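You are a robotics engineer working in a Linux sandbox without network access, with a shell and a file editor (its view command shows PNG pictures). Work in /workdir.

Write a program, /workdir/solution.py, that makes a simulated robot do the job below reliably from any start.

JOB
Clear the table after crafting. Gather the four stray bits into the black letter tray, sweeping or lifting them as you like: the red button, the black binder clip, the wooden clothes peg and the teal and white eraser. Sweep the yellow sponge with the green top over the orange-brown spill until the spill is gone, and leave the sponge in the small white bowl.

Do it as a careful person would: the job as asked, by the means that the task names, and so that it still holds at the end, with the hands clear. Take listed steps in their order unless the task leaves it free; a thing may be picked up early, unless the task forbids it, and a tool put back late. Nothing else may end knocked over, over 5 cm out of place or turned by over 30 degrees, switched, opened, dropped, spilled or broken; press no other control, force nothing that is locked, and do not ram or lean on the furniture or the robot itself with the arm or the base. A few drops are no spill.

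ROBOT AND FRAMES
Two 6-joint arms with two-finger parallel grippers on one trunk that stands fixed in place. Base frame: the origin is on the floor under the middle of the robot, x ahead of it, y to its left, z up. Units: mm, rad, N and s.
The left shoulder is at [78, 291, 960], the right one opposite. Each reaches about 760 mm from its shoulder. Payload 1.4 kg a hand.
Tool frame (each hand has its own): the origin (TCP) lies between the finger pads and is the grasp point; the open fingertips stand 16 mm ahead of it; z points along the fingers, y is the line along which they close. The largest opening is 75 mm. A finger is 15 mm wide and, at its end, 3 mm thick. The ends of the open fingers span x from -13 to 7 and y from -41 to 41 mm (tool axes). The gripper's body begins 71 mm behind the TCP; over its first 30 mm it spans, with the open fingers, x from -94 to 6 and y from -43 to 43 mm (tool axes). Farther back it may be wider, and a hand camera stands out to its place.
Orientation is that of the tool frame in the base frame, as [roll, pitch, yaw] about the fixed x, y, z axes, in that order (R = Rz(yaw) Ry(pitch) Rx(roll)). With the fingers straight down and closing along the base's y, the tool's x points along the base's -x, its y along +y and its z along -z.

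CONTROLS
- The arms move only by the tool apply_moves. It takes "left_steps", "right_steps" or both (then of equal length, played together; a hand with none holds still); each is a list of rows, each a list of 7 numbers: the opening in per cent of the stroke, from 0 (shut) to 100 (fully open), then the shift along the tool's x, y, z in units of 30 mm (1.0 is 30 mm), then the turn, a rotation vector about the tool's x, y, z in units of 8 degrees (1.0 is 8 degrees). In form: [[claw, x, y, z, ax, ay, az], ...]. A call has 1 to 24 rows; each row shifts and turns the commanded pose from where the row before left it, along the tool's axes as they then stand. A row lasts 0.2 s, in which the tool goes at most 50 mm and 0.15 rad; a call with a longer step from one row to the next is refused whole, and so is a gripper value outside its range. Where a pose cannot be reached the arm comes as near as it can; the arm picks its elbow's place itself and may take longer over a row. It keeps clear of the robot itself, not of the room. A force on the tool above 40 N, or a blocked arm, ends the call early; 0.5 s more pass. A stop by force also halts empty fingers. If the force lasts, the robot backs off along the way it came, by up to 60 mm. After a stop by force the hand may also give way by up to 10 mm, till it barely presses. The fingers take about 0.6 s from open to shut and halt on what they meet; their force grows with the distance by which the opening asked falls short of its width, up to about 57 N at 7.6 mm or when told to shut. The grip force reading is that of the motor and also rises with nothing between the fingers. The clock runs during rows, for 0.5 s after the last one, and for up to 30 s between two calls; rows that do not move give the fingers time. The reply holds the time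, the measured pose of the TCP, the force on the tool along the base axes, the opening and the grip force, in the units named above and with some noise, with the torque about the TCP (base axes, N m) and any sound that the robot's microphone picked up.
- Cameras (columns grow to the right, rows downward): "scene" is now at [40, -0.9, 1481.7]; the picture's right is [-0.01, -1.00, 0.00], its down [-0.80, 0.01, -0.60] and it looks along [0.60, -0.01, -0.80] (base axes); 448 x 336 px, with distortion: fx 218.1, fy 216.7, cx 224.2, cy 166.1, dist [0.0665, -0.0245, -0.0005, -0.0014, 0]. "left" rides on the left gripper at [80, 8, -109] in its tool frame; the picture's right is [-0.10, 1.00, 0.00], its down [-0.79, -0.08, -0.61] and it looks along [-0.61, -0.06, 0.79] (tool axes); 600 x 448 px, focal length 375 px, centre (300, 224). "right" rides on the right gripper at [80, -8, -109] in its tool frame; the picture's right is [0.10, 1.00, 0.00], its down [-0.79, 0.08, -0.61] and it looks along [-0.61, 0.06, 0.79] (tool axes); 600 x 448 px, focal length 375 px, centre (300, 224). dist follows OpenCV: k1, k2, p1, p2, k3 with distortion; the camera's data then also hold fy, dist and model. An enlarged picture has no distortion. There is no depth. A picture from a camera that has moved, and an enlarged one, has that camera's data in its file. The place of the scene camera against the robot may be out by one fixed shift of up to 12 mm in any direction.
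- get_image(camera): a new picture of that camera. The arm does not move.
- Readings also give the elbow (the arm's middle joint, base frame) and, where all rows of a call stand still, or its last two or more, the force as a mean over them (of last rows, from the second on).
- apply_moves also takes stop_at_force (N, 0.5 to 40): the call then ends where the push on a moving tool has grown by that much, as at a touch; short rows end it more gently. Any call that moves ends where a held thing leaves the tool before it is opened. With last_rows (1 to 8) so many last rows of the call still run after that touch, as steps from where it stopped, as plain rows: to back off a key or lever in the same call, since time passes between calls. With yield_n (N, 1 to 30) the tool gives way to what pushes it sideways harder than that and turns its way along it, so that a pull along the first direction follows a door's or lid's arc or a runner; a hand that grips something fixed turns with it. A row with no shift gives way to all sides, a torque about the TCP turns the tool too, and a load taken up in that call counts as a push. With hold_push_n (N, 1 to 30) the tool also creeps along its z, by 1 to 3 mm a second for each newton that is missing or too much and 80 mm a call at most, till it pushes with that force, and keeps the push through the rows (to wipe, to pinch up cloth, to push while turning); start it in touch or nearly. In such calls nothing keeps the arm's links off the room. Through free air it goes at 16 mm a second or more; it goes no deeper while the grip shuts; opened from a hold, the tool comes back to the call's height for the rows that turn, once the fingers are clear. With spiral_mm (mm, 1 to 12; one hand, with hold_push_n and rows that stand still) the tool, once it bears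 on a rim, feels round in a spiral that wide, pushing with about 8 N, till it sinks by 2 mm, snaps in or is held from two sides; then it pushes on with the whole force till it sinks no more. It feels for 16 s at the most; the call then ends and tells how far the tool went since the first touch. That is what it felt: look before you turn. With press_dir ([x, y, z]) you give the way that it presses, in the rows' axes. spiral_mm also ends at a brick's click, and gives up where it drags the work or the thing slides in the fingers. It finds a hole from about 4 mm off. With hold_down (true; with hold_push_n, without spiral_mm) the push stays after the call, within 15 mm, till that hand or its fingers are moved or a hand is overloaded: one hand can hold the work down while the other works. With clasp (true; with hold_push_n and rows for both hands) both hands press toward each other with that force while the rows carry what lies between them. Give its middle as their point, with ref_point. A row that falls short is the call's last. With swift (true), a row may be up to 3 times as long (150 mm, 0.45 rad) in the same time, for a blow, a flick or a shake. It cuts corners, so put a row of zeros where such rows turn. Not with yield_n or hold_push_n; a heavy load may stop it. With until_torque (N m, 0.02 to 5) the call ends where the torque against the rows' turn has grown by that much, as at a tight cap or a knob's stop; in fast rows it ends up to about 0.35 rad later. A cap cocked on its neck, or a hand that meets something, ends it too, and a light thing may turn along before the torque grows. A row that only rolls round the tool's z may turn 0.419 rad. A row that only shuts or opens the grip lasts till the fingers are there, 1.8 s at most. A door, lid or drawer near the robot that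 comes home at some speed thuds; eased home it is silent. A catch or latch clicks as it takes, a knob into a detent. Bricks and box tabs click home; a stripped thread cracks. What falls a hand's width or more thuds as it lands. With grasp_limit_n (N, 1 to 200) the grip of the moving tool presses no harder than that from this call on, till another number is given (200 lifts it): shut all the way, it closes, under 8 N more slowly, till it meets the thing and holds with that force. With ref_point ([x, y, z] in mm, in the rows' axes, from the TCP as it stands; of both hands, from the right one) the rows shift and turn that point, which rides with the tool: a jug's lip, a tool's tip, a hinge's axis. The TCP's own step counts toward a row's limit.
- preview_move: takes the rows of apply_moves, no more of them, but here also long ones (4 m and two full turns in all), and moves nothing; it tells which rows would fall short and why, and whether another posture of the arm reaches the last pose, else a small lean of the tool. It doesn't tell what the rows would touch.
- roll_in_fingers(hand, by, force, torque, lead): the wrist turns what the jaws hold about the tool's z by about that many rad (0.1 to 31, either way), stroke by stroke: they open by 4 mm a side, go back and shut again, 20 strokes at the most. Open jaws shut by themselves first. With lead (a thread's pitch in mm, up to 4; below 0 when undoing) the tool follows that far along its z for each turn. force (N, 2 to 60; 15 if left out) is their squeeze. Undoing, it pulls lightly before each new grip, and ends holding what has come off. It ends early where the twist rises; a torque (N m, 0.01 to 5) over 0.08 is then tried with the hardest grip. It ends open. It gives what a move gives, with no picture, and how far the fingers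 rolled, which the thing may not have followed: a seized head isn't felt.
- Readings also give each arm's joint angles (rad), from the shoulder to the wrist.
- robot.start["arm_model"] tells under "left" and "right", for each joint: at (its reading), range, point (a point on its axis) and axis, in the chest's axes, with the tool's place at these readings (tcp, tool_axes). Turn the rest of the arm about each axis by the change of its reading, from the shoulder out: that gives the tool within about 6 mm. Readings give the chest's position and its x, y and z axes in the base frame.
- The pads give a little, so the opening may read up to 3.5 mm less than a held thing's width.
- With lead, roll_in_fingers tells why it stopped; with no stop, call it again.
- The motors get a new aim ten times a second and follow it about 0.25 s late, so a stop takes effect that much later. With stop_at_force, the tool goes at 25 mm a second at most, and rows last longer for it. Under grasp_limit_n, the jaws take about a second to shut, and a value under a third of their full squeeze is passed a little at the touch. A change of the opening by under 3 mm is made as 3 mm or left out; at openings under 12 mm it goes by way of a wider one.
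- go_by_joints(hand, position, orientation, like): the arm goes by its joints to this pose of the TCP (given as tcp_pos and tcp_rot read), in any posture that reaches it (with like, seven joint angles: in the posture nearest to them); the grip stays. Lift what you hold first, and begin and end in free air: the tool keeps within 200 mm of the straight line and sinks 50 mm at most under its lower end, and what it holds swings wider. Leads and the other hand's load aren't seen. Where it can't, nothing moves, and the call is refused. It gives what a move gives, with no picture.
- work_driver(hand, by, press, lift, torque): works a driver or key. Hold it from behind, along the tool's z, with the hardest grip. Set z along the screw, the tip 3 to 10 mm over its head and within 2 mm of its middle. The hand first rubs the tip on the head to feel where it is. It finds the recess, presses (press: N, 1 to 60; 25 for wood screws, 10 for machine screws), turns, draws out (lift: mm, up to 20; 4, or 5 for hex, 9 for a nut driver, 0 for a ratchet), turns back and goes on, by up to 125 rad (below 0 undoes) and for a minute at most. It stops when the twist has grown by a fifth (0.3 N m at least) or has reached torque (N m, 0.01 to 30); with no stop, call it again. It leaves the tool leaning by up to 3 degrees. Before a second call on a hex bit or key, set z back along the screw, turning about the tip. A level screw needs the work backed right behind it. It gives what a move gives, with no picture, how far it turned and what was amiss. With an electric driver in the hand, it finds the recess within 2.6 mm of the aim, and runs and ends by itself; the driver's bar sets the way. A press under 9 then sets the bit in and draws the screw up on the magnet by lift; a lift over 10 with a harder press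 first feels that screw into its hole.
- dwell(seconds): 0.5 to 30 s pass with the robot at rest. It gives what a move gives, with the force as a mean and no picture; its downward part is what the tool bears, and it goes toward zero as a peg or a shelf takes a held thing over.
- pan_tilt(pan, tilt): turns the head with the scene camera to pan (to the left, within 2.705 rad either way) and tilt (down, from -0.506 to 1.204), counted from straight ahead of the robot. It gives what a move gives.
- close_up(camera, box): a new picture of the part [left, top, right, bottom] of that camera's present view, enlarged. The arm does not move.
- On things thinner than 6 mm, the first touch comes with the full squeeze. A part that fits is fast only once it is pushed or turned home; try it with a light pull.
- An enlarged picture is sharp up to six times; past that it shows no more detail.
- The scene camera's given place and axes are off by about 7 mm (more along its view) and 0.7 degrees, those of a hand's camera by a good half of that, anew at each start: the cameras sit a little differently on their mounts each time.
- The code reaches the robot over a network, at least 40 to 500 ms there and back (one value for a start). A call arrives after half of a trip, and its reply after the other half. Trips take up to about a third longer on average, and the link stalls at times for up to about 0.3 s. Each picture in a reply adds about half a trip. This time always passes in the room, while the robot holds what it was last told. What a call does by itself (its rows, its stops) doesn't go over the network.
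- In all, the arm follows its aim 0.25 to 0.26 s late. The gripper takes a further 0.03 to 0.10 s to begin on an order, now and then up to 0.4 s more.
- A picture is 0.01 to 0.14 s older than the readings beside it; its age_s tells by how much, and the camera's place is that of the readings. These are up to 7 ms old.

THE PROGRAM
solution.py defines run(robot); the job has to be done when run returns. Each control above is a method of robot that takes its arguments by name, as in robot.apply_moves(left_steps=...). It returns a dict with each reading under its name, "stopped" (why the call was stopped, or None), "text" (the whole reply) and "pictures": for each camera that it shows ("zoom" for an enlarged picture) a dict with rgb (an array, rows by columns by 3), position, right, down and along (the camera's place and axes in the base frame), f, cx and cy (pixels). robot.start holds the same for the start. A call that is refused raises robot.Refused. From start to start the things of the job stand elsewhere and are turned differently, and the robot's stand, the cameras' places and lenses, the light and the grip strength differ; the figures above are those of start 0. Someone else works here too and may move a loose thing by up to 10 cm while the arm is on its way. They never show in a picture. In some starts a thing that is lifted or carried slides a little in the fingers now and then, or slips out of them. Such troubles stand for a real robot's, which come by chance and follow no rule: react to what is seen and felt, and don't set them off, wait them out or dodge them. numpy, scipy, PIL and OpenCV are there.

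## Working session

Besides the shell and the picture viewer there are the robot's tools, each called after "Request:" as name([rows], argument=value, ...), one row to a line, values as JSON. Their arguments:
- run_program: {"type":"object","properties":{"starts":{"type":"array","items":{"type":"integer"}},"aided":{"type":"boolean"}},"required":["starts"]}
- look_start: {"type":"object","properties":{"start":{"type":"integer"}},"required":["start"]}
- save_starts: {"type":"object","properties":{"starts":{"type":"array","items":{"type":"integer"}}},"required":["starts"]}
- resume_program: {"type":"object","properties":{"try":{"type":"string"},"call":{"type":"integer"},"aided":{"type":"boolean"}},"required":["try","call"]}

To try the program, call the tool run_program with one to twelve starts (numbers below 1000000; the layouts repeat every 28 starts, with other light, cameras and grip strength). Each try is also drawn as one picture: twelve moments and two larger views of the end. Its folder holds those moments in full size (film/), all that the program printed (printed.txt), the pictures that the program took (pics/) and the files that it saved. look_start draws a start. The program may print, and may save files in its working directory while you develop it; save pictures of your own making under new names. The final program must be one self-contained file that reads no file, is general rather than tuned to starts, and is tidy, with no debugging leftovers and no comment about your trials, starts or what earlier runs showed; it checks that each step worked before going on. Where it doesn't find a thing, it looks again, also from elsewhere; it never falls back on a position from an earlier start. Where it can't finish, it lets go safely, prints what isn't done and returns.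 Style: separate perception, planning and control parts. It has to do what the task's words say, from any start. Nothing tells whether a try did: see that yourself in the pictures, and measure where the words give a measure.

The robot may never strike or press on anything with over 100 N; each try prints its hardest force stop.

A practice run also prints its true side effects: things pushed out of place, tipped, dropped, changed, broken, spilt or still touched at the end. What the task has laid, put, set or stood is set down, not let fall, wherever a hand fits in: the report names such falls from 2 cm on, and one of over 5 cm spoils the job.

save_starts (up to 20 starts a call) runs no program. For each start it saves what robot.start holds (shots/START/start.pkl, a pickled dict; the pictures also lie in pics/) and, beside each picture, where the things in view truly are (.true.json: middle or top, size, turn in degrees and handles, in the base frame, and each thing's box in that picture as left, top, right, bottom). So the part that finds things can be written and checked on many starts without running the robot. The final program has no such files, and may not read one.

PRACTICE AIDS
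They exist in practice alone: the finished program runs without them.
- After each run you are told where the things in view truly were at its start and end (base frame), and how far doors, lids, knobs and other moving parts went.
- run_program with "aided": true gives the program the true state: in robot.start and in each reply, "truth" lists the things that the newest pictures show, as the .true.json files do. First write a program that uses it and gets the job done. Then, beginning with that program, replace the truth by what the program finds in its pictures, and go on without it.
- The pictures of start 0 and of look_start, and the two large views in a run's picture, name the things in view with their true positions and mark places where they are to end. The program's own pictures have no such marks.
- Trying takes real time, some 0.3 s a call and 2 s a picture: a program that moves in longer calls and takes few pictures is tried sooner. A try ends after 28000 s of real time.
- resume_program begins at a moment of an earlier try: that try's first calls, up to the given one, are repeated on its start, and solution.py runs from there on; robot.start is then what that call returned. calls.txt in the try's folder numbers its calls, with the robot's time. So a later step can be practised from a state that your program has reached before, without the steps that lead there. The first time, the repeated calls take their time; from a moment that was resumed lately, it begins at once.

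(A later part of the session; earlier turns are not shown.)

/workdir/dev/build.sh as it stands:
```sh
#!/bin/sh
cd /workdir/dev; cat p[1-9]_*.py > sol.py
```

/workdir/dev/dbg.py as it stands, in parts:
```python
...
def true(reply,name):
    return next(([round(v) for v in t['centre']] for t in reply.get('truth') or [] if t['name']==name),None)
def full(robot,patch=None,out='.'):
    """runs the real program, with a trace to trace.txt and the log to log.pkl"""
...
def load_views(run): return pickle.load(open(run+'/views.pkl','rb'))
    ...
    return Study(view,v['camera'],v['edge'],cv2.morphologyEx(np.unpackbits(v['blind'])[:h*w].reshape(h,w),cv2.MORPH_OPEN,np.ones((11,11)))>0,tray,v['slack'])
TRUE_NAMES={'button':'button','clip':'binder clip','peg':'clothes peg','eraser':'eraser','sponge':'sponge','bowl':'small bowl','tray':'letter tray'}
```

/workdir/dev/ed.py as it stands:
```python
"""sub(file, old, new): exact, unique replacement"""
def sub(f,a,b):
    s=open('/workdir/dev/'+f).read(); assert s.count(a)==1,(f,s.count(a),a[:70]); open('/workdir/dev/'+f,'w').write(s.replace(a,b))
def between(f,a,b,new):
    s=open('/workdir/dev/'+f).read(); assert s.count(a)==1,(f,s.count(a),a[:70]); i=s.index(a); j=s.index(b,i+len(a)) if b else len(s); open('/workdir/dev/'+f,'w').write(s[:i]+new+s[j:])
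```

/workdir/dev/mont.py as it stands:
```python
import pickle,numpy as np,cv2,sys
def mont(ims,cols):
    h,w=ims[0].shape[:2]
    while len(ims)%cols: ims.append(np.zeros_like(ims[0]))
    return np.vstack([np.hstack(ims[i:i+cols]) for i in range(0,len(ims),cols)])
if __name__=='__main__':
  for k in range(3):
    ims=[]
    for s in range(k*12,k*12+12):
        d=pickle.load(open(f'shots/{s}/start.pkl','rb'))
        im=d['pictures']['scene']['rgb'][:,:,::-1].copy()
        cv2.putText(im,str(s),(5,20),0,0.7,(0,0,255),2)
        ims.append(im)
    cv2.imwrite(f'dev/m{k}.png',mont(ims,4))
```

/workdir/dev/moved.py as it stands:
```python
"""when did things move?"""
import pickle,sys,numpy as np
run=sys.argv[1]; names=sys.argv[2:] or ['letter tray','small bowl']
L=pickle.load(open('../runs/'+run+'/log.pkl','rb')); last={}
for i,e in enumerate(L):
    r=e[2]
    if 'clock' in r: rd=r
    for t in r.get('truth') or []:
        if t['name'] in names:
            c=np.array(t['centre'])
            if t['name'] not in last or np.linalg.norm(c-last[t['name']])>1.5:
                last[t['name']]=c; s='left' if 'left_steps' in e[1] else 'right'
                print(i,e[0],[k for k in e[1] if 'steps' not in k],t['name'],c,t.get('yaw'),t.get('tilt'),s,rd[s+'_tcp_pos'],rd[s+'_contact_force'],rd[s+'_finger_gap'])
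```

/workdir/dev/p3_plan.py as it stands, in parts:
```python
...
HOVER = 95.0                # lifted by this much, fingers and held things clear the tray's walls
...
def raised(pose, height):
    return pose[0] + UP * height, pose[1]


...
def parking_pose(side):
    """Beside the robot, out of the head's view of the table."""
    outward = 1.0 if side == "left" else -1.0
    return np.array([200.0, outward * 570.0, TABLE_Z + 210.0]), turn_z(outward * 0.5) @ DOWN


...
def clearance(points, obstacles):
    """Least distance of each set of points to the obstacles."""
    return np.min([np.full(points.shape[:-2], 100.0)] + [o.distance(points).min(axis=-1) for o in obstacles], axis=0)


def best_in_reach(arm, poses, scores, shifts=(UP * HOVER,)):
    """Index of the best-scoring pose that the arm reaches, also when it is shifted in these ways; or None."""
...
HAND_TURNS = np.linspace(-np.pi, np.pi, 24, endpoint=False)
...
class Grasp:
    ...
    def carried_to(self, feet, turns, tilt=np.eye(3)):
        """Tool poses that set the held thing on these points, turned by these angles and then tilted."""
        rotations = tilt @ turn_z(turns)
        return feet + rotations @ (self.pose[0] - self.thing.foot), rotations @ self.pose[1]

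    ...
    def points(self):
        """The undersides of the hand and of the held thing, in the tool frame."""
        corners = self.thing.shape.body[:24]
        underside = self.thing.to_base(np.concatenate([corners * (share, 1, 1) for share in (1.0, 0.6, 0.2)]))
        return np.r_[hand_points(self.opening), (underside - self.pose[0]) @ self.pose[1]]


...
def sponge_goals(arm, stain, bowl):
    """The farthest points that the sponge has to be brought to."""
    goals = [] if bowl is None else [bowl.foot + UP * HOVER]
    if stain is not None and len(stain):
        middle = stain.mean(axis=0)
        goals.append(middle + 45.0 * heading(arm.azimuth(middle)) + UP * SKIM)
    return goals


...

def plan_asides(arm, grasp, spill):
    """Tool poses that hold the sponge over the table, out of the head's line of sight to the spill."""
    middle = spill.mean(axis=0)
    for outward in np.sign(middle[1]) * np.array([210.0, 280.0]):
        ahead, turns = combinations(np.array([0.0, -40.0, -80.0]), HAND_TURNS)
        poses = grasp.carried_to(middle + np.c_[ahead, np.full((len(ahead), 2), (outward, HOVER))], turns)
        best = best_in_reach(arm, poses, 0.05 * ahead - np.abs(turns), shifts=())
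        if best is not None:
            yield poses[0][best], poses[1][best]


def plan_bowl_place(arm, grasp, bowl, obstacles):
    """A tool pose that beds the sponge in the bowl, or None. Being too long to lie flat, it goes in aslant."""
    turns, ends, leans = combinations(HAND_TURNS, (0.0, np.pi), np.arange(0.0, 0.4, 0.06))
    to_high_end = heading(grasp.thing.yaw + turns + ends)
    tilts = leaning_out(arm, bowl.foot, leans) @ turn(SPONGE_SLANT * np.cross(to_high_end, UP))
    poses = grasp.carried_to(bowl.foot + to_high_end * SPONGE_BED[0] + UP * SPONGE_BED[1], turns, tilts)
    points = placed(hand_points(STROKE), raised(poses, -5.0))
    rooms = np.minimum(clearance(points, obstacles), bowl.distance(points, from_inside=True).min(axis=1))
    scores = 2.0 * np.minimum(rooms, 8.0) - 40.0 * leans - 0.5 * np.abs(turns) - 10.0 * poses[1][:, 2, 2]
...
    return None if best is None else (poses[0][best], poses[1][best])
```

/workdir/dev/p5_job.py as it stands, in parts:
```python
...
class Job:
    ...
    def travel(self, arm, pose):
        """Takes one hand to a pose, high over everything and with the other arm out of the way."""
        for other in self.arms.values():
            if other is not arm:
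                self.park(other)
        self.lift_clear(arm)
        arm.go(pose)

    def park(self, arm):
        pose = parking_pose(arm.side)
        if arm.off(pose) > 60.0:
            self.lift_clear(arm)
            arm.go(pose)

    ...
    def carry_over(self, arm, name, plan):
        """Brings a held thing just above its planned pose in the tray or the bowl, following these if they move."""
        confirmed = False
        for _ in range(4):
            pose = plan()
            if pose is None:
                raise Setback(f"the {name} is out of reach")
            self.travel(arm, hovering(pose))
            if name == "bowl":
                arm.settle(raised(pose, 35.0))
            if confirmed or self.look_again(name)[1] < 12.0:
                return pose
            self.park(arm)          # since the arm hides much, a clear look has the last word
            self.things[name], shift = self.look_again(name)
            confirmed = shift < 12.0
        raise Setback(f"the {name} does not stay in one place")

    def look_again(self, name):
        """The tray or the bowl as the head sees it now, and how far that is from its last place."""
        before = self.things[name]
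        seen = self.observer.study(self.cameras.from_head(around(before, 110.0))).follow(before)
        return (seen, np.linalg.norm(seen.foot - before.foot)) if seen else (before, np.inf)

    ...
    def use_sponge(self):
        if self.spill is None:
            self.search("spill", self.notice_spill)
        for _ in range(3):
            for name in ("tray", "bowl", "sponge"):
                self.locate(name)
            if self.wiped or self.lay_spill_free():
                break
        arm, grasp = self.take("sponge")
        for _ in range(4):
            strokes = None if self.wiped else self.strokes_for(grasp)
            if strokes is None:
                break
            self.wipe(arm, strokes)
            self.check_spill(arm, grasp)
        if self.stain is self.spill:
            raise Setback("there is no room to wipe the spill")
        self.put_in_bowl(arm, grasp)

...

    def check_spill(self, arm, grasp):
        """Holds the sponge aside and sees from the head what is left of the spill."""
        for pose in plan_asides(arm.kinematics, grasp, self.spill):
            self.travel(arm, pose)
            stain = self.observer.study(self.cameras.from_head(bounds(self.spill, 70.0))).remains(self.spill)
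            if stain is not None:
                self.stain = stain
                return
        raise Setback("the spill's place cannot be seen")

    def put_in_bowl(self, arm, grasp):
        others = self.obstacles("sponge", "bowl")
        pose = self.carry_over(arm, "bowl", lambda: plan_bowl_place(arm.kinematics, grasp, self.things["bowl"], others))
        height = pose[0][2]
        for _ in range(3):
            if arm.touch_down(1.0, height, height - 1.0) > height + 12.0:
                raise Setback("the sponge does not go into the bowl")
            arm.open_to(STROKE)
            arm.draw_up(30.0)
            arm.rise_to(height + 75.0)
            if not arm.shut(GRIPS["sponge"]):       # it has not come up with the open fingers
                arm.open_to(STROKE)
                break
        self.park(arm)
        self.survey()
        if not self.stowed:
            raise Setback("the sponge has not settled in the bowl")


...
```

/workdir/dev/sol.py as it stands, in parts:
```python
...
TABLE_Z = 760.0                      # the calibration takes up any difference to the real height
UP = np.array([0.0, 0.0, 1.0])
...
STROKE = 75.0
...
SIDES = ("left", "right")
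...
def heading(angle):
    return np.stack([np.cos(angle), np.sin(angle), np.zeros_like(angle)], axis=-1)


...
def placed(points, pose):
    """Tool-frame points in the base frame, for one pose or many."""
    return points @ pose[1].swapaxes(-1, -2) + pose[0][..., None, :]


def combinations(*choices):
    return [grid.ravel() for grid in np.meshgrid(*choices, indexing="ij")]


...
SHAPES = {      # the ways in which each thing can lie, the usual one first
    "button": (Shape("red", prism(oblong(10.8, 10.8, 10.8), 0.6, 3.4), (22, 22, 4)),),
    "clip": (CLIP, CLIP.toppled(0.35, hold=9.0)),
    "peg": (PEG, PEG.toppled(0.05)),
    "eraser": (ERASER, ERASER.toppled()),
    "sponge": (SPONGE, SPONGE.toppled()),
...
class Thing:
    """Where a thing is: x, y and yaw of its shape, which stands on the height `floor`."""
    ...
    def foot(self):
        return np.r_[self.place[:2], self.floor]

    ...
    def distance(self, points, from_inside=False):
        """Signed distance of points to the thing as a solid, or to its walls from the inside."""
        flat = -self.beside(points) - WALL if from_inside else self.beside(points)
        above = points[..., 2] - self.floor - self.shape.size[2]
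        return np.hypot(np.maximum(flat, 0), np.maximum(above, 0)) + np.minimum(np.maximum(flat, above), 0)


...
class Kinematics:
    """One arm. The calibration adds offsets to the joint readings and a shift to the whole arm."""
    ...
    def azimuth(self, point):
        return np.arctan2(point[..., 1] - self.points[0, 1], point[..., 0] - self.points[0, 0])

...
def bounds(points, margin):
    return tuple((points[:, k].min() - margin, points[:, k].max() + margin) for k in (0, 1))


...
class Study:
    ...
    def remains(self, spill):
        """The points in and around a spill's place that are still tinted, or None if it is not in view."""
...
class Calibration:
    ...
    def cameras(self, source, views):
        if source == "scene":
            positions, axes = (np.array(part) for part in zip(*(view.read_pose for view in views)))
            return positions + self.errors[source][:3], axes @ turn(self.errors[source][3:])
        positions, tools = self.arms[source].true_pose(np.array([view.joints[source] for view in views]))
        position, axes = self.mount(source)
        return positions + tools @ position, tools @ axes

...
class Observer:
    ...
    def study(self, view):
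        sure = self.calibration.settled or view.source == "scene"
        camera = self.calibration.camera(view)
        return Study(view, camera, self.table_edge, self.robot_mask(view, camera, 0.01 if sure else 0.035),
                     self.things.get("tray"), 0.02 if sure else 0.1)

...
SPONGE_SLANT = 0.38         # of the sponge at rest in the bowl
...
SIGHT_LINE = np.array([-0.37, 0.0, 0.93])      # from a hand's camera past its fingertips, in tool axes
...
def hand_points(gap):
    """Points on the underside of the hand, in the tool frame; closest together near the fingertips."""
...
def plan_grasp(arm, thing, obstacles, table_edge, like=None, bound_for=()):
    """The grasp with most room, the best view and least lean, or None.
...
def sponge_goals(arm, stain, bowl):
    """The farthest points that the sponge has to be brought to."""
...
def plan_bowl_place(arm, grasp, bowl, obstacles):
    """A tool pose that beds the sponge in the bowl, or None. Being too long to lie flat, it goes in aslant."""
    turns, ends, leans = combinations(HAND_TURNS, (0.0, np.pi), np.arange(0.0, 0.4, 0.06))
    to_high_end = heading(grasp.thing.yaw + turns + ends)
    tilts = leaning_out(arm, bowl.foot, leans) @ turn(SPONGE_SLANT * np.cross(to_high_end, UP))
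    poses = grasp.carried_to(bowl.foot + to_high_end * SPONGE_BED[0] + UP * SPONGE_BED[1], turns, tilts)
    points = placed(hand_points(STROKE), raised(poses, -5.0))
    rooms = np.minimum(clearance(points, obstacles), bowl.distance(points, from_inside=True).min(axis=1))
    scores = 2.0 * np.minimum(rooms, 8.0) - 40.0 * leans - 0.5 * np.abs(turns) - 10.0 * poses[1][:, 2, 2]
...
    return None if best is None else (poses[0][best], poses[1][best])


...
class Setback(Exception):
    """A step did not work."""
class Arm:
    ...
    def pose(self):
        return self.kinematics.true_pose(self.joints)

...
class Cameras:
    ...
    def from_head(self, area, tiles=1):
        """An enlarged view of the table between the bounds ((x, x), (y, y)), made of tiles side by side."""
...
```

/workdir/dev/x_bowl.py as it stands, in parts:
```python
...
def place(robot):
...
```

```bash
cd /workdir/dev; grep -n -A22 "gather \['clip" ../runs/036_start35/trace.txt | cut -c1-200 | head -24; python moved.py 036_start35 "binder clip" | head; python - <<'E'
from dbg import *
from mont import mont
V=load_views('../runs/036_start35'); ims=[]
for k in V:
    if 70<k<106 and V[k]['view']['source']!='scene':
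        v=V[k]; print(k,v['things'].get('clip'),[(t['centre'],t.get('yaw'),t.get('tilt')) for t in v['truth'] if t['name']=='binder clip'])
        im=cv2.imdecode(v['view']['rgb'],1).copy(); cv2.putText(im,str(k),(4,24),0,0.8,(255,255,0),2); ims.append(cv2.resize(im,(450,336)))
cv2.imwrite('v.png',mont(ims,3)[...,::-1])
E
```

```text
17:[71] gather ['clip']
18-[71] make_room ['clip']
19-  open_to t=130.6 tipz 101.4  F [-5.3, 0.2, 0.2] gap 47.9 grip 0.2 
20-  settle t=138.2 tipz 34.4 err(tool) [ 0.5 -0.4  0.4] rot [-0.1 -0.  -0.2] F [-1.3, 0.5, 2.2] gap 47.9 grip 0.0 
21-  open_to t=145.3 tipz 98.5  F [4.7, 0.0, -0.2] gap 47.9 grip 0.0 
22-  settle t=157.1 tipz 33.2 err(tool) [ 1.9 -0.8  0.7] rot [ 0.1  0.3 -0. ] F [1.4, -0.7, 0.4] gap 47.9 grip 0.0 
23-  settle t=166.8 tipz 35.6 err(tool) [-1.2  1.   0.3] rot [-0.1  0.1  0. ] F [-0.8, 0.1, 0.0] gap 47.9 grip 0.1 
24-  touch_down t=172.5 tipz 4.9  F [3.0, 1.3, 6.5] gap 47.9 grip 0.2 
25-  shut t=177.0 tipz 5.6  F [-2.4, -0.1, 4.8] gap 0.0 grip 44.7 
26-[101] Setback: the fingers have missed the clip.
27-  open_to t=181.0 tipz 90.9  F [-3.1, 0.1, -1.2] gap 74.9 grip 0.2 
28-[105] survey []
29-      {'tray': [513.0, 71.0], 'bowl': [602.0, -353.0], 'button': [443.0, 215.0], 'clip': [595.0, 302.0], 'peg': [510.0, 356.0], 'eraser': [425.0, 261.0], 'sponge': [441.0, -374.0]} in tray [] False
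30-[108] gather ['peg']
31-[108] make_room ['peg']
32-  open_to t=200.1 tipz 98.7  F [-1.6, -0.5, 1.1] gap 35.7 grip 0.1 
33-  settle t=206.0 tipz 19.8 err(tool) [-0.6 -0.1  0.2] rot [-0.   0.  -0.1] F [-2.9, 0.6, 1.3] gap 35.7 grip 0.1 
34-  touch_down t=210.7 tipz 0.9  F [0.4, 1.1, 4.5] gap 35.7 grip 0.1 
35-  shut t=213.9 tipz 0.7  F [-0.6, -0.1, 4.3] gap 12.5 grip 16.2 
36-  touch_down t=230.5 tipz 7.0  F [3.0, -2.9, 4.9] gap 12.5 grip 15.9 
37-  open_to t=236.5 tipz 10.2  F [-5.4, 3.3, 0.8] gap 26.6 grip 0.1 
38-[139] gather ['button']
39-[139] make_room ['button']
--
0 start [] binder clip [570. 256. 772.] 10.0 0 right [256.5, -95.5, 1016.7] [0.6, -0.2, 0.0] 74.9
76 apply_moves [] binder clip [639. 303. 772.] 133.0 0 left [560.0, 261.8, 810.5] [-1.2, 0.2, 1.0] 47.9
100 apply_moves ['grasp_limit_n'] binder clip [588. 304. 776.] 152.0 91 left [648.6, 278.2, 773.3] [-2.5, 0.2, 2.9] 0.0
101 apply_moves [] binder clip [596. 299. 774.] 152.0 90 left [648.6, 278.2, 773.2] [-2.4, -0.1, 4.8] 0.0
216 apply_moves ['grasp_limit_n'] binder clip [596. 301. 774.] 151.0 90 left [595.7, 297.8, 774.0] [-3.9, 0.2, 3.4] 24.7
218 apply_moves [] binder clip [594. 300. 834.] 152.0 88 left [594.5, 297.5, 835.7] [4.6, 1.5, -2.4] 24.7
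219 apply_moves [] binder clip [595. 300. 860.] 152.0 88 left [595.7, 296.8, 861.0] [-5.1, 0.6, -2.9] 24.7
220 apply_moves [] binder clip [563.  91. 866.] 180.0 92 left [563.3, 90.6, 869.1] [12.3, -5.9, 1.2] 24.7
222 apply_moves ['hold_push_n', 'press_dir'] binder clip [563.  90. 808.] 180.0 91 left [563.6, 90.5, 809.6] [0.8, 0.0, 1.1] 24.7
223 apply_moves ['hold_push_n', 'press_dir'] binder clip [562.  91. 781.] 180.0 91 left [562.3, 91.2, 782.7] [-1.9, 1.2, 2.4] 24.7
74 [559.4 266.4   0.2] [([570.0, 256.0, 772.0], 10.0, 0)]
79 [563.6 266.4   0.2] [([639.0, 303.0, 772.0], 133.0, 0)]
84 [639.1 300.9   2.3] [([639.0, 303.0, 772.0], 133.0, 0)]
91 [635.4 297.3   2.3] [([639.0, 303.0, 772.0], 133.0, 0)]
96 [636.3 291.8   2.3] [([639.0, 303.0, 772.0], 133.0, 0)]
```

View /workdir/dev/v.png

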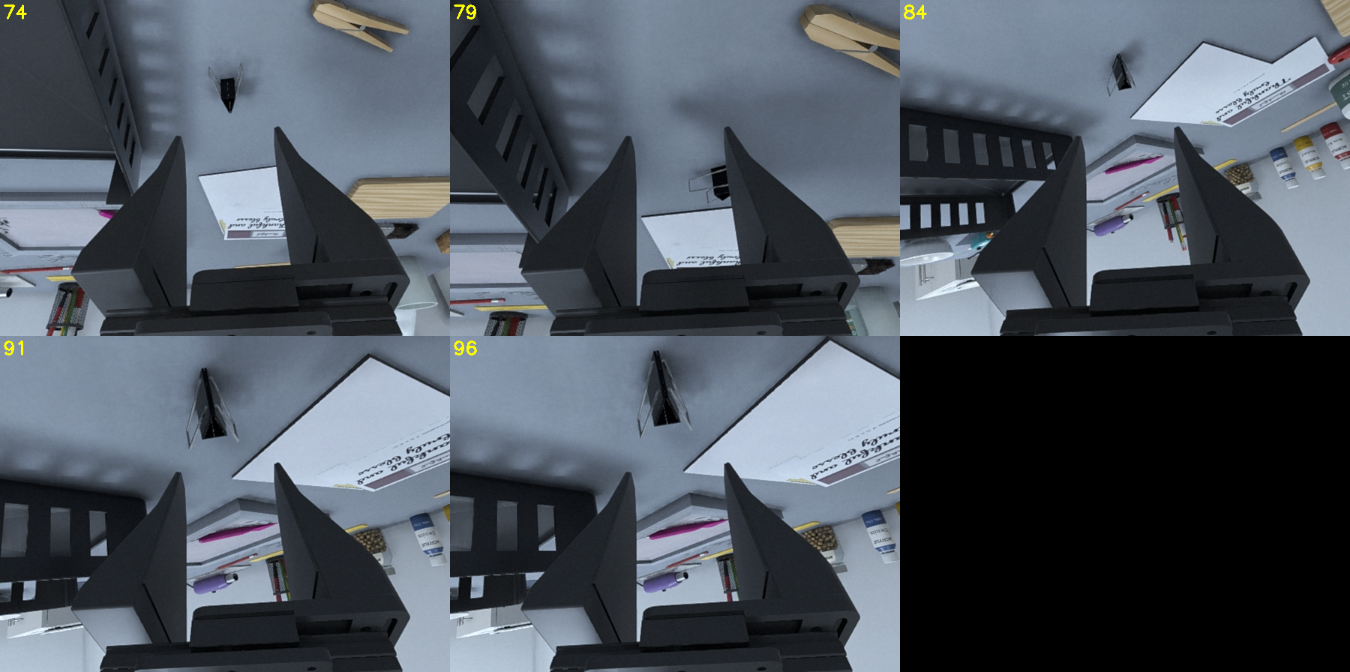

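```bash
cd /workdir/dev; grep -H Setback ../runs/0{25,27,32,36}*/printed.txt | cut -c9-140; cat > t_over.py <<'E'
"""how far over the table's edge are held things carried?"""
from dbg import *
import glob
for run in [r for a in sys.argv[1:] for r in sorted(glob.glob('../runs/'+a+'*'))]:
    L=pickle.load(open(run+'/log.pkl','rb')); edge=list(load_views(run).values())[-1]['edge']; out=[]
    for i,e in enumerate(L):
        r=e[2]
        for s in SIDES:
            if s+'_steps' in e[1] and e[1][s+'_steps'][0][0]<33 and r[s+'_grip_force']>2.5 and r[s+'_finger_gap']>3 and r[s+'_tcp_pos'][0]<edge+25: out.append((i,s[0],round(r[s+'_tcp_pos'][0]-edge),round(r[s+'_tcp_pos'][2]-760)))
    print(run[8:],out)
E
python t_over.py 036 032
```

```text
025_start11/printed.txt:[184] Setback: the tray does not stay in one place.
025_start13/printed.txt:[99] Setback: the fingers have missed the button.
025_start5/printed.txt:[311] Setback: the sponge has not settled in the bowl.
025_start5/printed.txt:[340] Setback: the sponge is nowhere to be seen.
025_start5/printed.txt:[374] Setback: the sponge is not where it was seen.
025_start5/printed.txt:[385] Setback: the sponge is not where it was seen.
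025_start5/printed.txt:[415] Setback: the sponge is nowhere to be seen.
025_start5/printed.txt:[444] Setback: the sponge is nowhere to be seen.
025_start5/printed.txt:[478] Setback: the sponge is not where it was seen.
025_start5/printed.txt:[507] Setback: the sponge is nowhere to be seen.
025_start5/printed.txt:[537] Setback: the sponge is nowhere to be seen.
025_start5/printed.txt:[570] Setback: the sponge is not where it was seen.
025_start6/printed.txt:[85] Setback: it has slipped from the fingers.
027_start24/printed.txt:[71] Setback: the bowl has been moved.
027_start27/printed.txt:[321] Setback: the sponge has not settled in the bowl.
032_start14/printed.txt:[108] Setback: it has slipped from the fingers.
036_start35/printed.txt:[101] Setback: the fingers have missed the clip.
036_start29 [(153, 'l', -78, 206), (154, 'l', -140, 209), (185, 'l', 22, 98), (186, 'l', 21, 109)]
036_start31 [(120, 'l', 6, 15), (121, 'l', 6, 15), (129, 'l', 2, 20), (130, 'l', 2, 20), (131, 'l', -2, 104)]
036_start32 [(123, 'l', -162, 208), (124, 'l', -170, 208), (299, 'r', -168, 212)]
036_start33 [(308, 'r', -143, 214)]
036_start34 [(81, 'l', 25, 97), (82, 'l', 24, 111)]
036_start35 [(158, 'l', -161, 212)]
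036_start36 [(115, 'l', 7, 16), (116, 'l', 7, 16), (117, 'l', 2, 94), (118, 'l', 2, 105)]
036_start37 [(112, 'l', 0, 14), (113, 'l', 0, 14), (114, 'l', 0, 98), (115, 'l', 1, 109)]
036_start38 []
036_start39 [(83, 'l', 19, 16), (84, 'l', 19, 16), (85, 'l', 15, 97), (86, 'l', 15, 111), (117, 'l', 25, 113), (119, 'l', -134, 207), (120, 'l', -136, 207), (122, 'l', 23, 117), (123, 'l', 22, 116), (124, 'l', 23, 45), (125, 'l', 23, 24), (126, 'l', 23, 22), (127, 'l', 23, 22), (128, 'l', 23, 22), (129, 'l', 23, 22), (130, 'l', 23, 22), (131, 'l', 23, 22), (132, 'l', 22, 23), (133, 'l', 21, 23), (183, 'l', -109, 208), (184, 'l', -139, 211), (307, 'r', -136, 214)]
036_start43 [(118, 'l', -113, 209), (119, 'l', -130, 210), (317, 'r', -132, 214)]
036_start47 [(151, 'l', 10, 191), (152, 'l', -146, 205), (198, 'l', -104, 196), (199, 'l', -148, 200), (200, 'l', -154, 206)]
032_start0 []
032_start14 []
032_start15 [(89, 'l', -134, 206), (125, 'l', -127, 205), (126, 'l', -137, 205), (162, 'l', -120, 205), (163, 'l', -138, 206), (193, 'l', 9, 109), (195, 'l', -132, 207), (197, 'l', 5, 115), (198, 'l', 7, 53), (199, 'l', 6, 30), (200, 'l', 7, 26), (201, 'l', 7, 26), (202, 'l', 7, 26), (203, 'l', 7, 26), (204, 'l', 7, 26), (205, 'l', 6, 26), (206, 'l', 6, 27), (207, 'l', 5, 28)]
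032_start16 []
032_start17 [(181, 'l', -161, 206), (182, 'l', -168, 207), (301, 'r', -137, 210)]
032_start2 []
032_start21 [(177, 'l', 23, 97), (178, 'l', 22, 110)]
032_start22 []
032_start25 [(170, 'l', 19, 16), (171, 'l', 19, 16), (172, 'l', 18, 101), (173, 'l', 19, 112), (177, 'l', -148, 210), (178, 'l', -155, 211)]
032_start26 [(137, 'l', 19, 15), (138, 'l', 19, 15), (139, 'l', 15, 102), (140, 'l', 16, 113)]
```

```bash
cd /workdir/dev; python - <<'E'
from ed import *
between('p3_plan.py','def plan_asides(arm, grasp, spill):','def plan_bowl_place','''def plan_aside(arm, grasp, table_edge):
    """A tool pose that holds a thing out of the head's way, yet over the table in case it slips; or None."""
    ahead, across, turns = combinations((90.0, 60.0, 120.0), (540.0, 500.0), HAND_TURNS)
    feet = np.c_[table_edge + ahead, np.sign(arm.points[0, 1]) * across, np.full(len(ahead), TABLE_Z + HOVER)]
    poses = grasp.carried_to(feet, turns)
    best = best_in_reach(arm, poses, 0.05 * (across - np.abs(ahead - 90.0)) - np.abs(turns), shifts=())
    return None if best is None else (poses[0][best], poses[1][best])


''')
sub('p5_job.py','''            self.park(arm)          # since the arm hides much, a clear look has the last word
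''','''            self.hold_aside(arm)        # since the arm hides much, a clear look has the last word
''')
sub('p5_job.py','''    def look_again(self, name):''','''    def hold_aside(self, arm):
        self.travel(arm, plan_aside(arm.kinematics, self.grasp, self.observer.table_edge) or parking_pose(arm.side))

    def look_again(self, name):''')
between('p5_job.py','    def check_spill(self, arm, grasp):','    def put_in_bowl','''    def check_spill(self, arm):
        """Holds the sponge aside and sees from the head what is left of the spill."""
        self.hold_aside(arm)
        stain = self.observer.study(self.cameras.from_head(bounds(self.spill, 70.0))).remains(self.spill)
        if stain is None:
            raise Setback("the spill's place cannot be seen")
        self.stain = stain

''')
sub('p5_job.py','self.check_spill(arm, grasp)','self.check_spill(arm)')
E
sh build.sh; cat t_plan.py | head -40
```

```text
"""plans every grasp, place, stroke from the true layouts"""
from dbg import *
import json,sys
for n in map(int,sys.argv[1:]):
    start=pickle.load(open(f'../shots/{n}/start.pkl','rb')); T={}
    for c in ('scene','left','right'):
        for t in json.load(open(f'../shots/{n}/pics/000_{c}.true.json'))['things']:
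            for k,v in TRUE_NAMES.items():
                if t['name']==v: T[k]=Thing(k,SHAPES[k][0],np.r_[t['centre'][:2],np.radians(t.get('yaw',0)+(90 if k=='tray' else 0))])
    A={s:Kinematics(start,s) for s in SIDES}; out=[]; t0=time.process_time(); G=[]
    for k in BITS:
        if k not in T: continue
        g=plan_grasp(A['left'],T[k],[t for o,t in T.items() if o!=k],T['tray'].foot[0]-150,None,tray_goals(A['left'],T['tray']))
        p=g and plan_tray_place(A['left'],g,T['tray'],G)
        if p: G.append(g.thing_at(p))
        out.append(f"{k[0]}:"+('NO' if g is None else f"r{g.room:.0f} l{np.degrees(np.arccos(-g.pose[1][2,2])):.0f} "+('NOPLACE' if p is None else f"t{np.degrees(np.arccos(min(1,(p[1]@g.pose[1].T)[2,2]))):.0f}")))
    if 'sponge' in T and 'bowl' in T:
      for yaw in (0,):
        T['sponge'].place[2]=yaw
        a=np.linspace(0,6.28,40); st=T['tray'].foot+[-35,-190,0]+np.c_[31*np.cos(a),38*np.sin(a),0*a]
        g=plan_grasp(A['right'],T['sponge'],[t for o,t in T.items() if o!='sponge'],T['tray'].foot[0]-150,None,sponge_goals(A['right'],st,T['bowl']))
        s=g and plan_strokes(A['right'],g,st,[T['tray'],T['bowl']],T['tray'].foot[0]-150); p=g and plan_bowl_place(A['right'],g,T['bowl'],[T['tray']])
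        out.append('s:'+('NO' if g is None else f"r{g.room:.0f} l{np.degrees(np.arccos(-g.pose[1][2,2])):.0f} "+('NOWIPE' if s is None else f"{len(s)}x{np.linalg.norm(s[0][0][0]-s[0][1][0]):.0f}")+(' NOBOWL' if p is None else f" t{np.degrees(np.arccos(min(1,(p[1]@g.pose[1].T)[2,2]))):.0f}")+f" a{len(list(plan_asides(A['right'],g,st)))}"))
    print(n,' | '.join(out),f'{time.process_time()-t0:.0f}s',flush=True)
```

```bash
cd /workdir/dev; cat > t_plan2.py <<'E'
"""sponge plans with things moved at random"""
from dbg import *
import json,sys
rng=np.random.default_rng(1)
for n in map(int,sys.argv[1:]):
    start=pickle.load(open(f'../shots/{n}/start.pkl','rb')); T={}
    for c in ('scene','left','right'):
        for t in json.load(open(f'../shots/{n}/pics/000_{c}.true.json'))['things']:
            for k,v in TRUE_NAMES.items():
                if t['name']==v: T[k]=Thing(k,SHAPES[k][0],np.r_[t['centre'][:2],np.radians(t.get('yaw',0)+(90 if k=='tray' else 0))])
    if not {'sponge','bowl','tray'}<=set(T): continue
    A=Kinematics(start,'right'); out=[]; edge=T['tray'].foot[0]-150
    for rep in range(3):
        T['sponge'].place[2]=rng.uniform(0,3.14)
        a=np.linspace(0,6.28,40); st=T['tray'].foot+[-35,-190,0]+np.c_[31*np.cos(a),38*np.sin(a),0*a]
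        g=plan_grasp(A,T['sponge'],[t for o,t in T.items() if o!='sponge'],edge,None,sponge_goals(A,st,T['bowl']))
        b=replace(T['bowl'],place=T['bowl'].place+heading(rng.uniform(-1.5,1.5))*(0,60,100)[rep])
        p=g and plan_bowl_place(A,g,b,[T['tray']]); s=g and plan_aside(A,g,edge)
        out.append('NO' if g is None else f"d{np.linalg.norm(b.foot[:2]-A.points[0,:2]):.0f} "+('NOBOWL' if p is None else f"t{np.degrees(np.arccos(min(1,(p[1]@g.pose[1].T)[2,2]))):.0f} r{b.distance(placed(hand_points(75),p),from_inside=True).min():.0f}")+(' NOASIDE' if s is None else f" a{s[0][0]-edge:.0f},{s[0][1]:.0f}"))
    print(n,' | '.join(out),flush=True)
E
(python t_plan2.py 0 1 2 3 4 5 6 7 8 9 10 11 12 13 > o1.txt &  python t_plan2.py 14 15 16 17 18 19 20 21 22 23 24 25 26 27 > o2.txt; wait); cat o1.txt o2.txt
```

```text
0 d520 t22 r8 a89,-544 | d524 t22 r8 a87,-542 | d620 t22 r8 a88,-543
1 d486 t22 r8 a87,-538 | d510 t22 r8 a90,-544 | d582 t32 r6 a87,-537
2 d507 t22 r8 a92,-537 | d566 t28 r7 a92,-537 | d605 t36 r6 a87,-542
3 d522 t22 r8 a87,-542 | d576 t22 r8 a87,-537 | d527 t22 r8 a90,-536
4 d541 t22 r5 a86,-540 | d593 t22 r5 a89,-536 | d554 t22 r5 a86,-542
5 d531 t22 r8 a90,-536 | d566 t22 r8 a89,-536 | d555 t22 r8 a89,-536
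6 d524 t22 r8 a86,-540 | d556 t22 r8 a89,-544 | d558 t22 r8 a88,-537
7 d550 t22 r5 a89,-536 | d610 t22 r5 a86,-538 | d621 t22 r5 a88,-544
8 d477 t22 r8 a87,-542 | d520 t22 r8 a88,-537 | d547 t22 r8 a87,-542
9 d514 t22 r9 a87,-542 | d544 t29 r7 a87,-542 | d614 t42 r3 a87,-542
10 d512 t22 r8 a87,-543 | d553 t25 r8 a90,-544 | d604 t25 r8 a87,-538
11 d503 t22 r8 a87,-542 | d500 t22 r8 a87,-538 | d601 t36 r6 a87,-542
12 d501 t22 r8 a86,-539 | d510 t22 r8 a89,-536 | d545 t22 r8 a88,-537
13 d593 t5 r6 a86,-538 | d633 t22 r-22 a88,-536 | d654 t22 r-22 a87,-537
14 d474 t22 r8 a89,-544 | d482 t22 r8 a87,-542 | d574 t29 r7 a88,-543
15 d526 t22 r8 a87,-538 | d531 t22 r8 a89,-536 | d626 t25 r7 a87,-537
16 d468 t22 r7 a93,-535 | d528 t25 r8 a92,-537 | d567 t29 r7 a87,-541
17 d525 t22 r8 a87,-542 | d568 t22 r8 a87,-537 | d559 t22 r8 a89,-544
18 d443 t22 r8 a86,-540 | d497 t22 r8 a90,-544 | d451 t22 r8 a87,-542
19 d517 t22 r8 a89,-544 | d549 t22 r8 a89,-536 | d535 t22 r8 a89,-536
20 d506 t22 r8 a86,-540 | d533 t22 r8 a90,-536 | d550 t25 r8 a88,-537
21 d471 t22 r8 a89,-537 | d531 t22 r8 a87,-538 | d542 t22 r8 a89,-544
22 d519 t22 r8 a87,-542 | d566 t22 r8 a88,-537 | d595 t22 r8 a87,-542
23 d456 t22 r9 a86,-542 | d476 t22 r8 a87,-538 | d555 t22 r9 a87,-539
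24 d513 t22 r8 a88,-543 | d563 t25 r8 a88,-537 | d594 t32 r6 a87,-538
25 d540 t22 r5 a87,-543 | d543 t22 r5 a87,-538 | d639 t22 r5 a86,-542
26 d489 t22 r8 a87,-539 | d521 t22 r8 a89,-537 | d495 t22 r8 a88,-537
27 d514 t22 r8 a87,-538 | d570 t22 r8 a88,-537 | d605 t22 r8 a87,-537
```

```bash
cd /workdir/dev; python - <<'E'
from ed import *
between('p3_plan.py','''    points = placed(hand_points(STROKE), raised(poses, -5.0))''','''    best = best_in_reach(arm, poses, scores, shifts=(UP * -8.0''','''    points = placed(hand_points(STROKE), raised(poses, -5.0))
    off_wall = np.maximum(bowl.distance(points), bowl.distance(points, from_inside=True))
    rooms = np.minimum(clearance(points, obstacles), np.minimum(off_wall, points[..., 2] - TABLE_Z - 10.0).min(axis=1))
    slants = np.sum(tilts[:, 2] * to_high_end, axis=1)
    scores = (2.0 * np.minimum(rooms, 8.0) - 40.0 * leans - 80.0 * np.maximum(0.3 - slants, 0.0)
              - 0.5 * np.abs(turns) - 10.0 * poses[1][:, 2, 2])
''')
sub('p3_plan.py','''    goals = [] if bowl is None else [bowl.foot + UP * HOVER]''','''    goals = [] if bowl is None else [bowl.foot - 30.0 * heading(arm.azimuth(bowl.foot)) + UP * HOVER]''')
E
sh build.sh; sed -i 's/ r{b.distance(placed(hand_points(75),p),from_inside=True).min():.0f}")/ s{np.degrees(np.arcsin(abs((p[1]@g.pose[1].T@heading(g.thing.yaw))[2]))):.0f} h{np.degrees(np.arccos(-p[1][2,2])):.0f} r{np.maximum(b.distance(placed(hand_points(75),p)),b.distance(placed(hand_points(75),p),from_inside=True)).min():.0f} z{placed(hand_points(75),p)[:,2].min()-760:.0f}")/; s/ else f" a{s\[0\]\[0\]-edge:.0f},{s\[0\]\[1\]:.0f}"/ else ""/' t_plan2.py
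(python t_plan2.py 0 1 2 3 4 5 6 7 8 9 10 11 12 13 > o1.txt &  python t_plan2.py 13 13 13 14 15 16 17 19 20 22 24 25 26 27 > o2.txt; wait); cat o1.txt o2.txt; grep -h "small bowl" -A3 ../shots/13/pics/000_right.true.json | head -c 300
```

```text
0 d520 t22 s22 h22 r8 z37 | d524 t22 s22 h22 r8 z37 | d620 t39 s39 h39 r3 z32
1 d486 t22 s22 h22 r8 z37 | d510 t22 s22 h22 r8 z37 | d582 t32 s32 h32 r6 z34
2 d507 t22 s22 h22 r8 z37 | d566 t29 s29 h29 r7 z36 | d605 t36 s36 h36 r6 z34
3 d522 t22 s22 h22 r8 z37 | d576 t29 s29 h29 r7 z36 | d527 t22 s22 h22 r8 z37
4 d541 t22 s22 h33 r8 z39 | d593 t22 s22 h33 r8 z39 | d554 t22 s22 h33 r8 z39
5 d531 t22 s22 h28 r9 z38 | d566 t22 s22 h28 r9 z38 | d555 t22 s22 h28 r9 z38
6 d524 t22 s22 h22 r8 z37 | d556 t25 s25 h25 r8 z37 | d558 t25 s25 h25 r8 z37
7 d550 t22 s22 h39 r8 z39 | d610 t22 s22 h39 r8 z39 | d621 t22 s22 h39 r8 z39
8 d477 t22 s22 h22 r8 z37 | d520 t22 s22 h22 r8 z37 | d547 t22 s22 h22 r8 z37
9 d514 t22 s22 h22 r8 z37 | d544 t22 s22 h22 r8 z37 | d614 t35 s35 h35 r5 z33
10 d512 t22 s22 h28 r9 z38 | d553 t25 s25 h25 r8 z36 | d604 t29 s29 h34 r7 z37
11 d503 t22 s22 h22 r8 z37 | d500 t22 s22 h22 r8 z37 | d601 t36 s35 h36 r6 z34
12 d501 t22 s22 h22 r8 z37 | d510 t22 s22 h22 r8 z37 | d545 t22 s22 h22 r8 z37
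13 d593 t22 s22 h50 r8 z37 | d633 t22 s22 h50 r8 z37 | d654 t22 s22 h50 r8 z37
13 d593 t22 s22 h50 r8 z37 | d616 t22 s22 h50 r8 z37 | d688 t29 s29 h57 r6 z19
13 d593 t22 s22 h50 r8 z37 | d598 t22 s22 h50 r8 z37 | d693 t29 s29 h57 r6 z20
13 d593 t22 s22 h50 r8 z37 | d651 t22 s22 h50 r8 z37 | d686 t25 s25 h54 r7 z28
14 d474 t22 s22 h22 r8 z37 | d528 t22 s22 h22 r8 z37 | d482 t22 s22 h22 r8 z37
15 d526 t22 s22 h22 r8 z37 | d570 t29 s29 h29 r7 z35 | d562 t25 s25 h25 r8 z37
16 d468 t22 s22 h22 r8 z37 | d504 t22 s22 h22 r8 z37 | d495 t22 s22 h22 r8 z37
17 d525 t22 s22 h22 r8 z37 | d535 t22 s22 h22 r8 z37 | d590 t32 s32 h32 r6 z34
19 d517 t22 s22 h22 r8 z37 | d575 t29 s29 h29 r7 z36 | d578 t29 s29 h29 r7 z35
20 d506 t22 s22 h22 r8 z37 | d541 t22 s22 h22 r8 z37 | d563 t25 s25 h25 r8 z36
22 d519 t22 s22 h22 r8 z37 | d557 t25 s25 h25 r8 z36 | d617 t39 s39 h39 r5 z33
24 d513 t22 s22 h22 r8 z37 | d563 t25 s25 h25 r8 z36 | d594 t32 s32 h32 r6 z34
25 d540 t22 s22 h33 r8 z39 | d543 t22 s22 h33 r8 z39 | d639 t32 s32 h43 r6 z36
26 d489 t22 s22 h22 r8 z37 | d521 t22 s22 h22 r8 z37 | d495 t22 s22 h22 r8 z37
27 d514 t22 s22 h39 r8 z39 | d570 t32 s32 h26 r6 z34 | d605 t22 s22 h39 r8 z39
{"time_s": 0.0, "things": [{"name": "letter tray", "centre": [542.0, 3.0, 792.0], "size": [220.0, 300.0, 65.0], "yaw": 102.0, "tilt": 0, "foot_top_z": [760.0, 825.0], "box": [253, 189, 470, 380]}, {"name": "binder clip", "centre": [476.0, 233.0, 772.0], "size": [35.0, 13.0, 25.0], "yaw": -140.0, "ti
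```

```bash
cd /workdir/dev; python - <<'E'
from ed import *
sub('p3_plan.py','''SPONGE_BED = (12.5, 33.0)   # the middle of its underside then lies this far from the bowl's axis, and this high''','''SPONGE_BED = (29.0, 16.0)   # its low edge then lies this far from the bowl's axis, and this high''')
sub('p3_plan.py','''    poses = grasp.carried_to(bowl.foot + to_high_end * SPONGE_BED[0] + UP * SPONGE_BED[1], turns, tilts)
''','''    lengthwise = (tilts @ to_high_end[..., None])[..., 0]
    low_edges = bowl.foot - to_high_end * SPONGE_BED[0] + UP * SPONGE_BED[1]
    poses = grasp.carried_to(low_edges + lengthwise * grasp.thing.shape.size[0] / 2, turns, tilts)
''')
sub('p3_plan.py','''    slants = np.sum(tilts[:, 2] * to_high_end, axis=1)
''','')
sub('p3_plan.py','np.maximum(0.3 - slants, 0.0)','np.maximum(0.3 - lengthwise[:, 2], 0.0)')
E
sh build.sh; grep -A18 "^def plan_bowl_place" sol.py; python t_plan2.py 0 13 22 27; awk 'length>120' sol.py
```

```text
def plan_bowl_place(arm, grasp, bowl, obstacles):
    """A tool pose that beds the sponge in the bowl, or None. Being too long to lie flat, it goes in aslant."""
    turns, ends, leans = combinations(HAND_TURNS, (0.0, np.pi), np.arange(0.0, 0.4, 0.06))
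    to_high_end = heading(grasp.thing.yaw + turns + ends)
    tilts = leaning_out(arm, bowl.foot, leans) @ turn(SPONGE_SLANT * np.cross(to_high_end, UP))
    lengthwise = (tilts @ to_high_end[..., None])[..., 0]
    low_edges = bowl.foot - to_high_end * SPONGE_BED[0] + UP * SPONGE_BED[1]
    poses = grasp.carried_to(low_edges + lengthwise * grasp.thing.shape.size[0] / 2, turns, tilts)
    points = placed(hand_points(STROKE), raised(poses, -5.0))
    off_wall = np.maximum(bowl.distance(points), bowl.distance(points, from_inside=True))
    rooms = np.minimum(clearance(points, obstacles), np.minimum(off_wall, points[..., 2] - TABLE_Z - 10.0).min(axis=1))
    scores = (2.0 * np.minimum(rooms, 8.0) - 40.0 * leans - 80.0 * np.maximum(0.3 - lengthwise[:, 2], 0.0)
              - 0.5 * np.abs(turns) - 10.0 * poses[1][:, 2, 2])
    best = best_in_reach(arm, poses, scores, shifts=(UP * -8.0, UP * 75.0))
    return None if best is None else (poses[0][best], poses[1][best])


# ======================================================================================
# Control
0 d520 t22 s22 h22 r8 z37 | d524 t22 s22 h22 r8 z37 | d620 t39 s39 h39 r7 z43
13 d593 t22 s22 h50 r8 z37 | d598 t22 s22 h50 r8 z37 | d693 t29 s29 h57 r8 z25
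22 d519 t22 s22 h22 r8 z37 | d577 t29 s29 h29 r8 z40 | d611 t35 s35 h35 r8 z42
27 d514 t22 s22 h39 r8 z39 | d572 t22 s22 h39 r8 z39 | d496 t22 s22 h22 r8 z37
```

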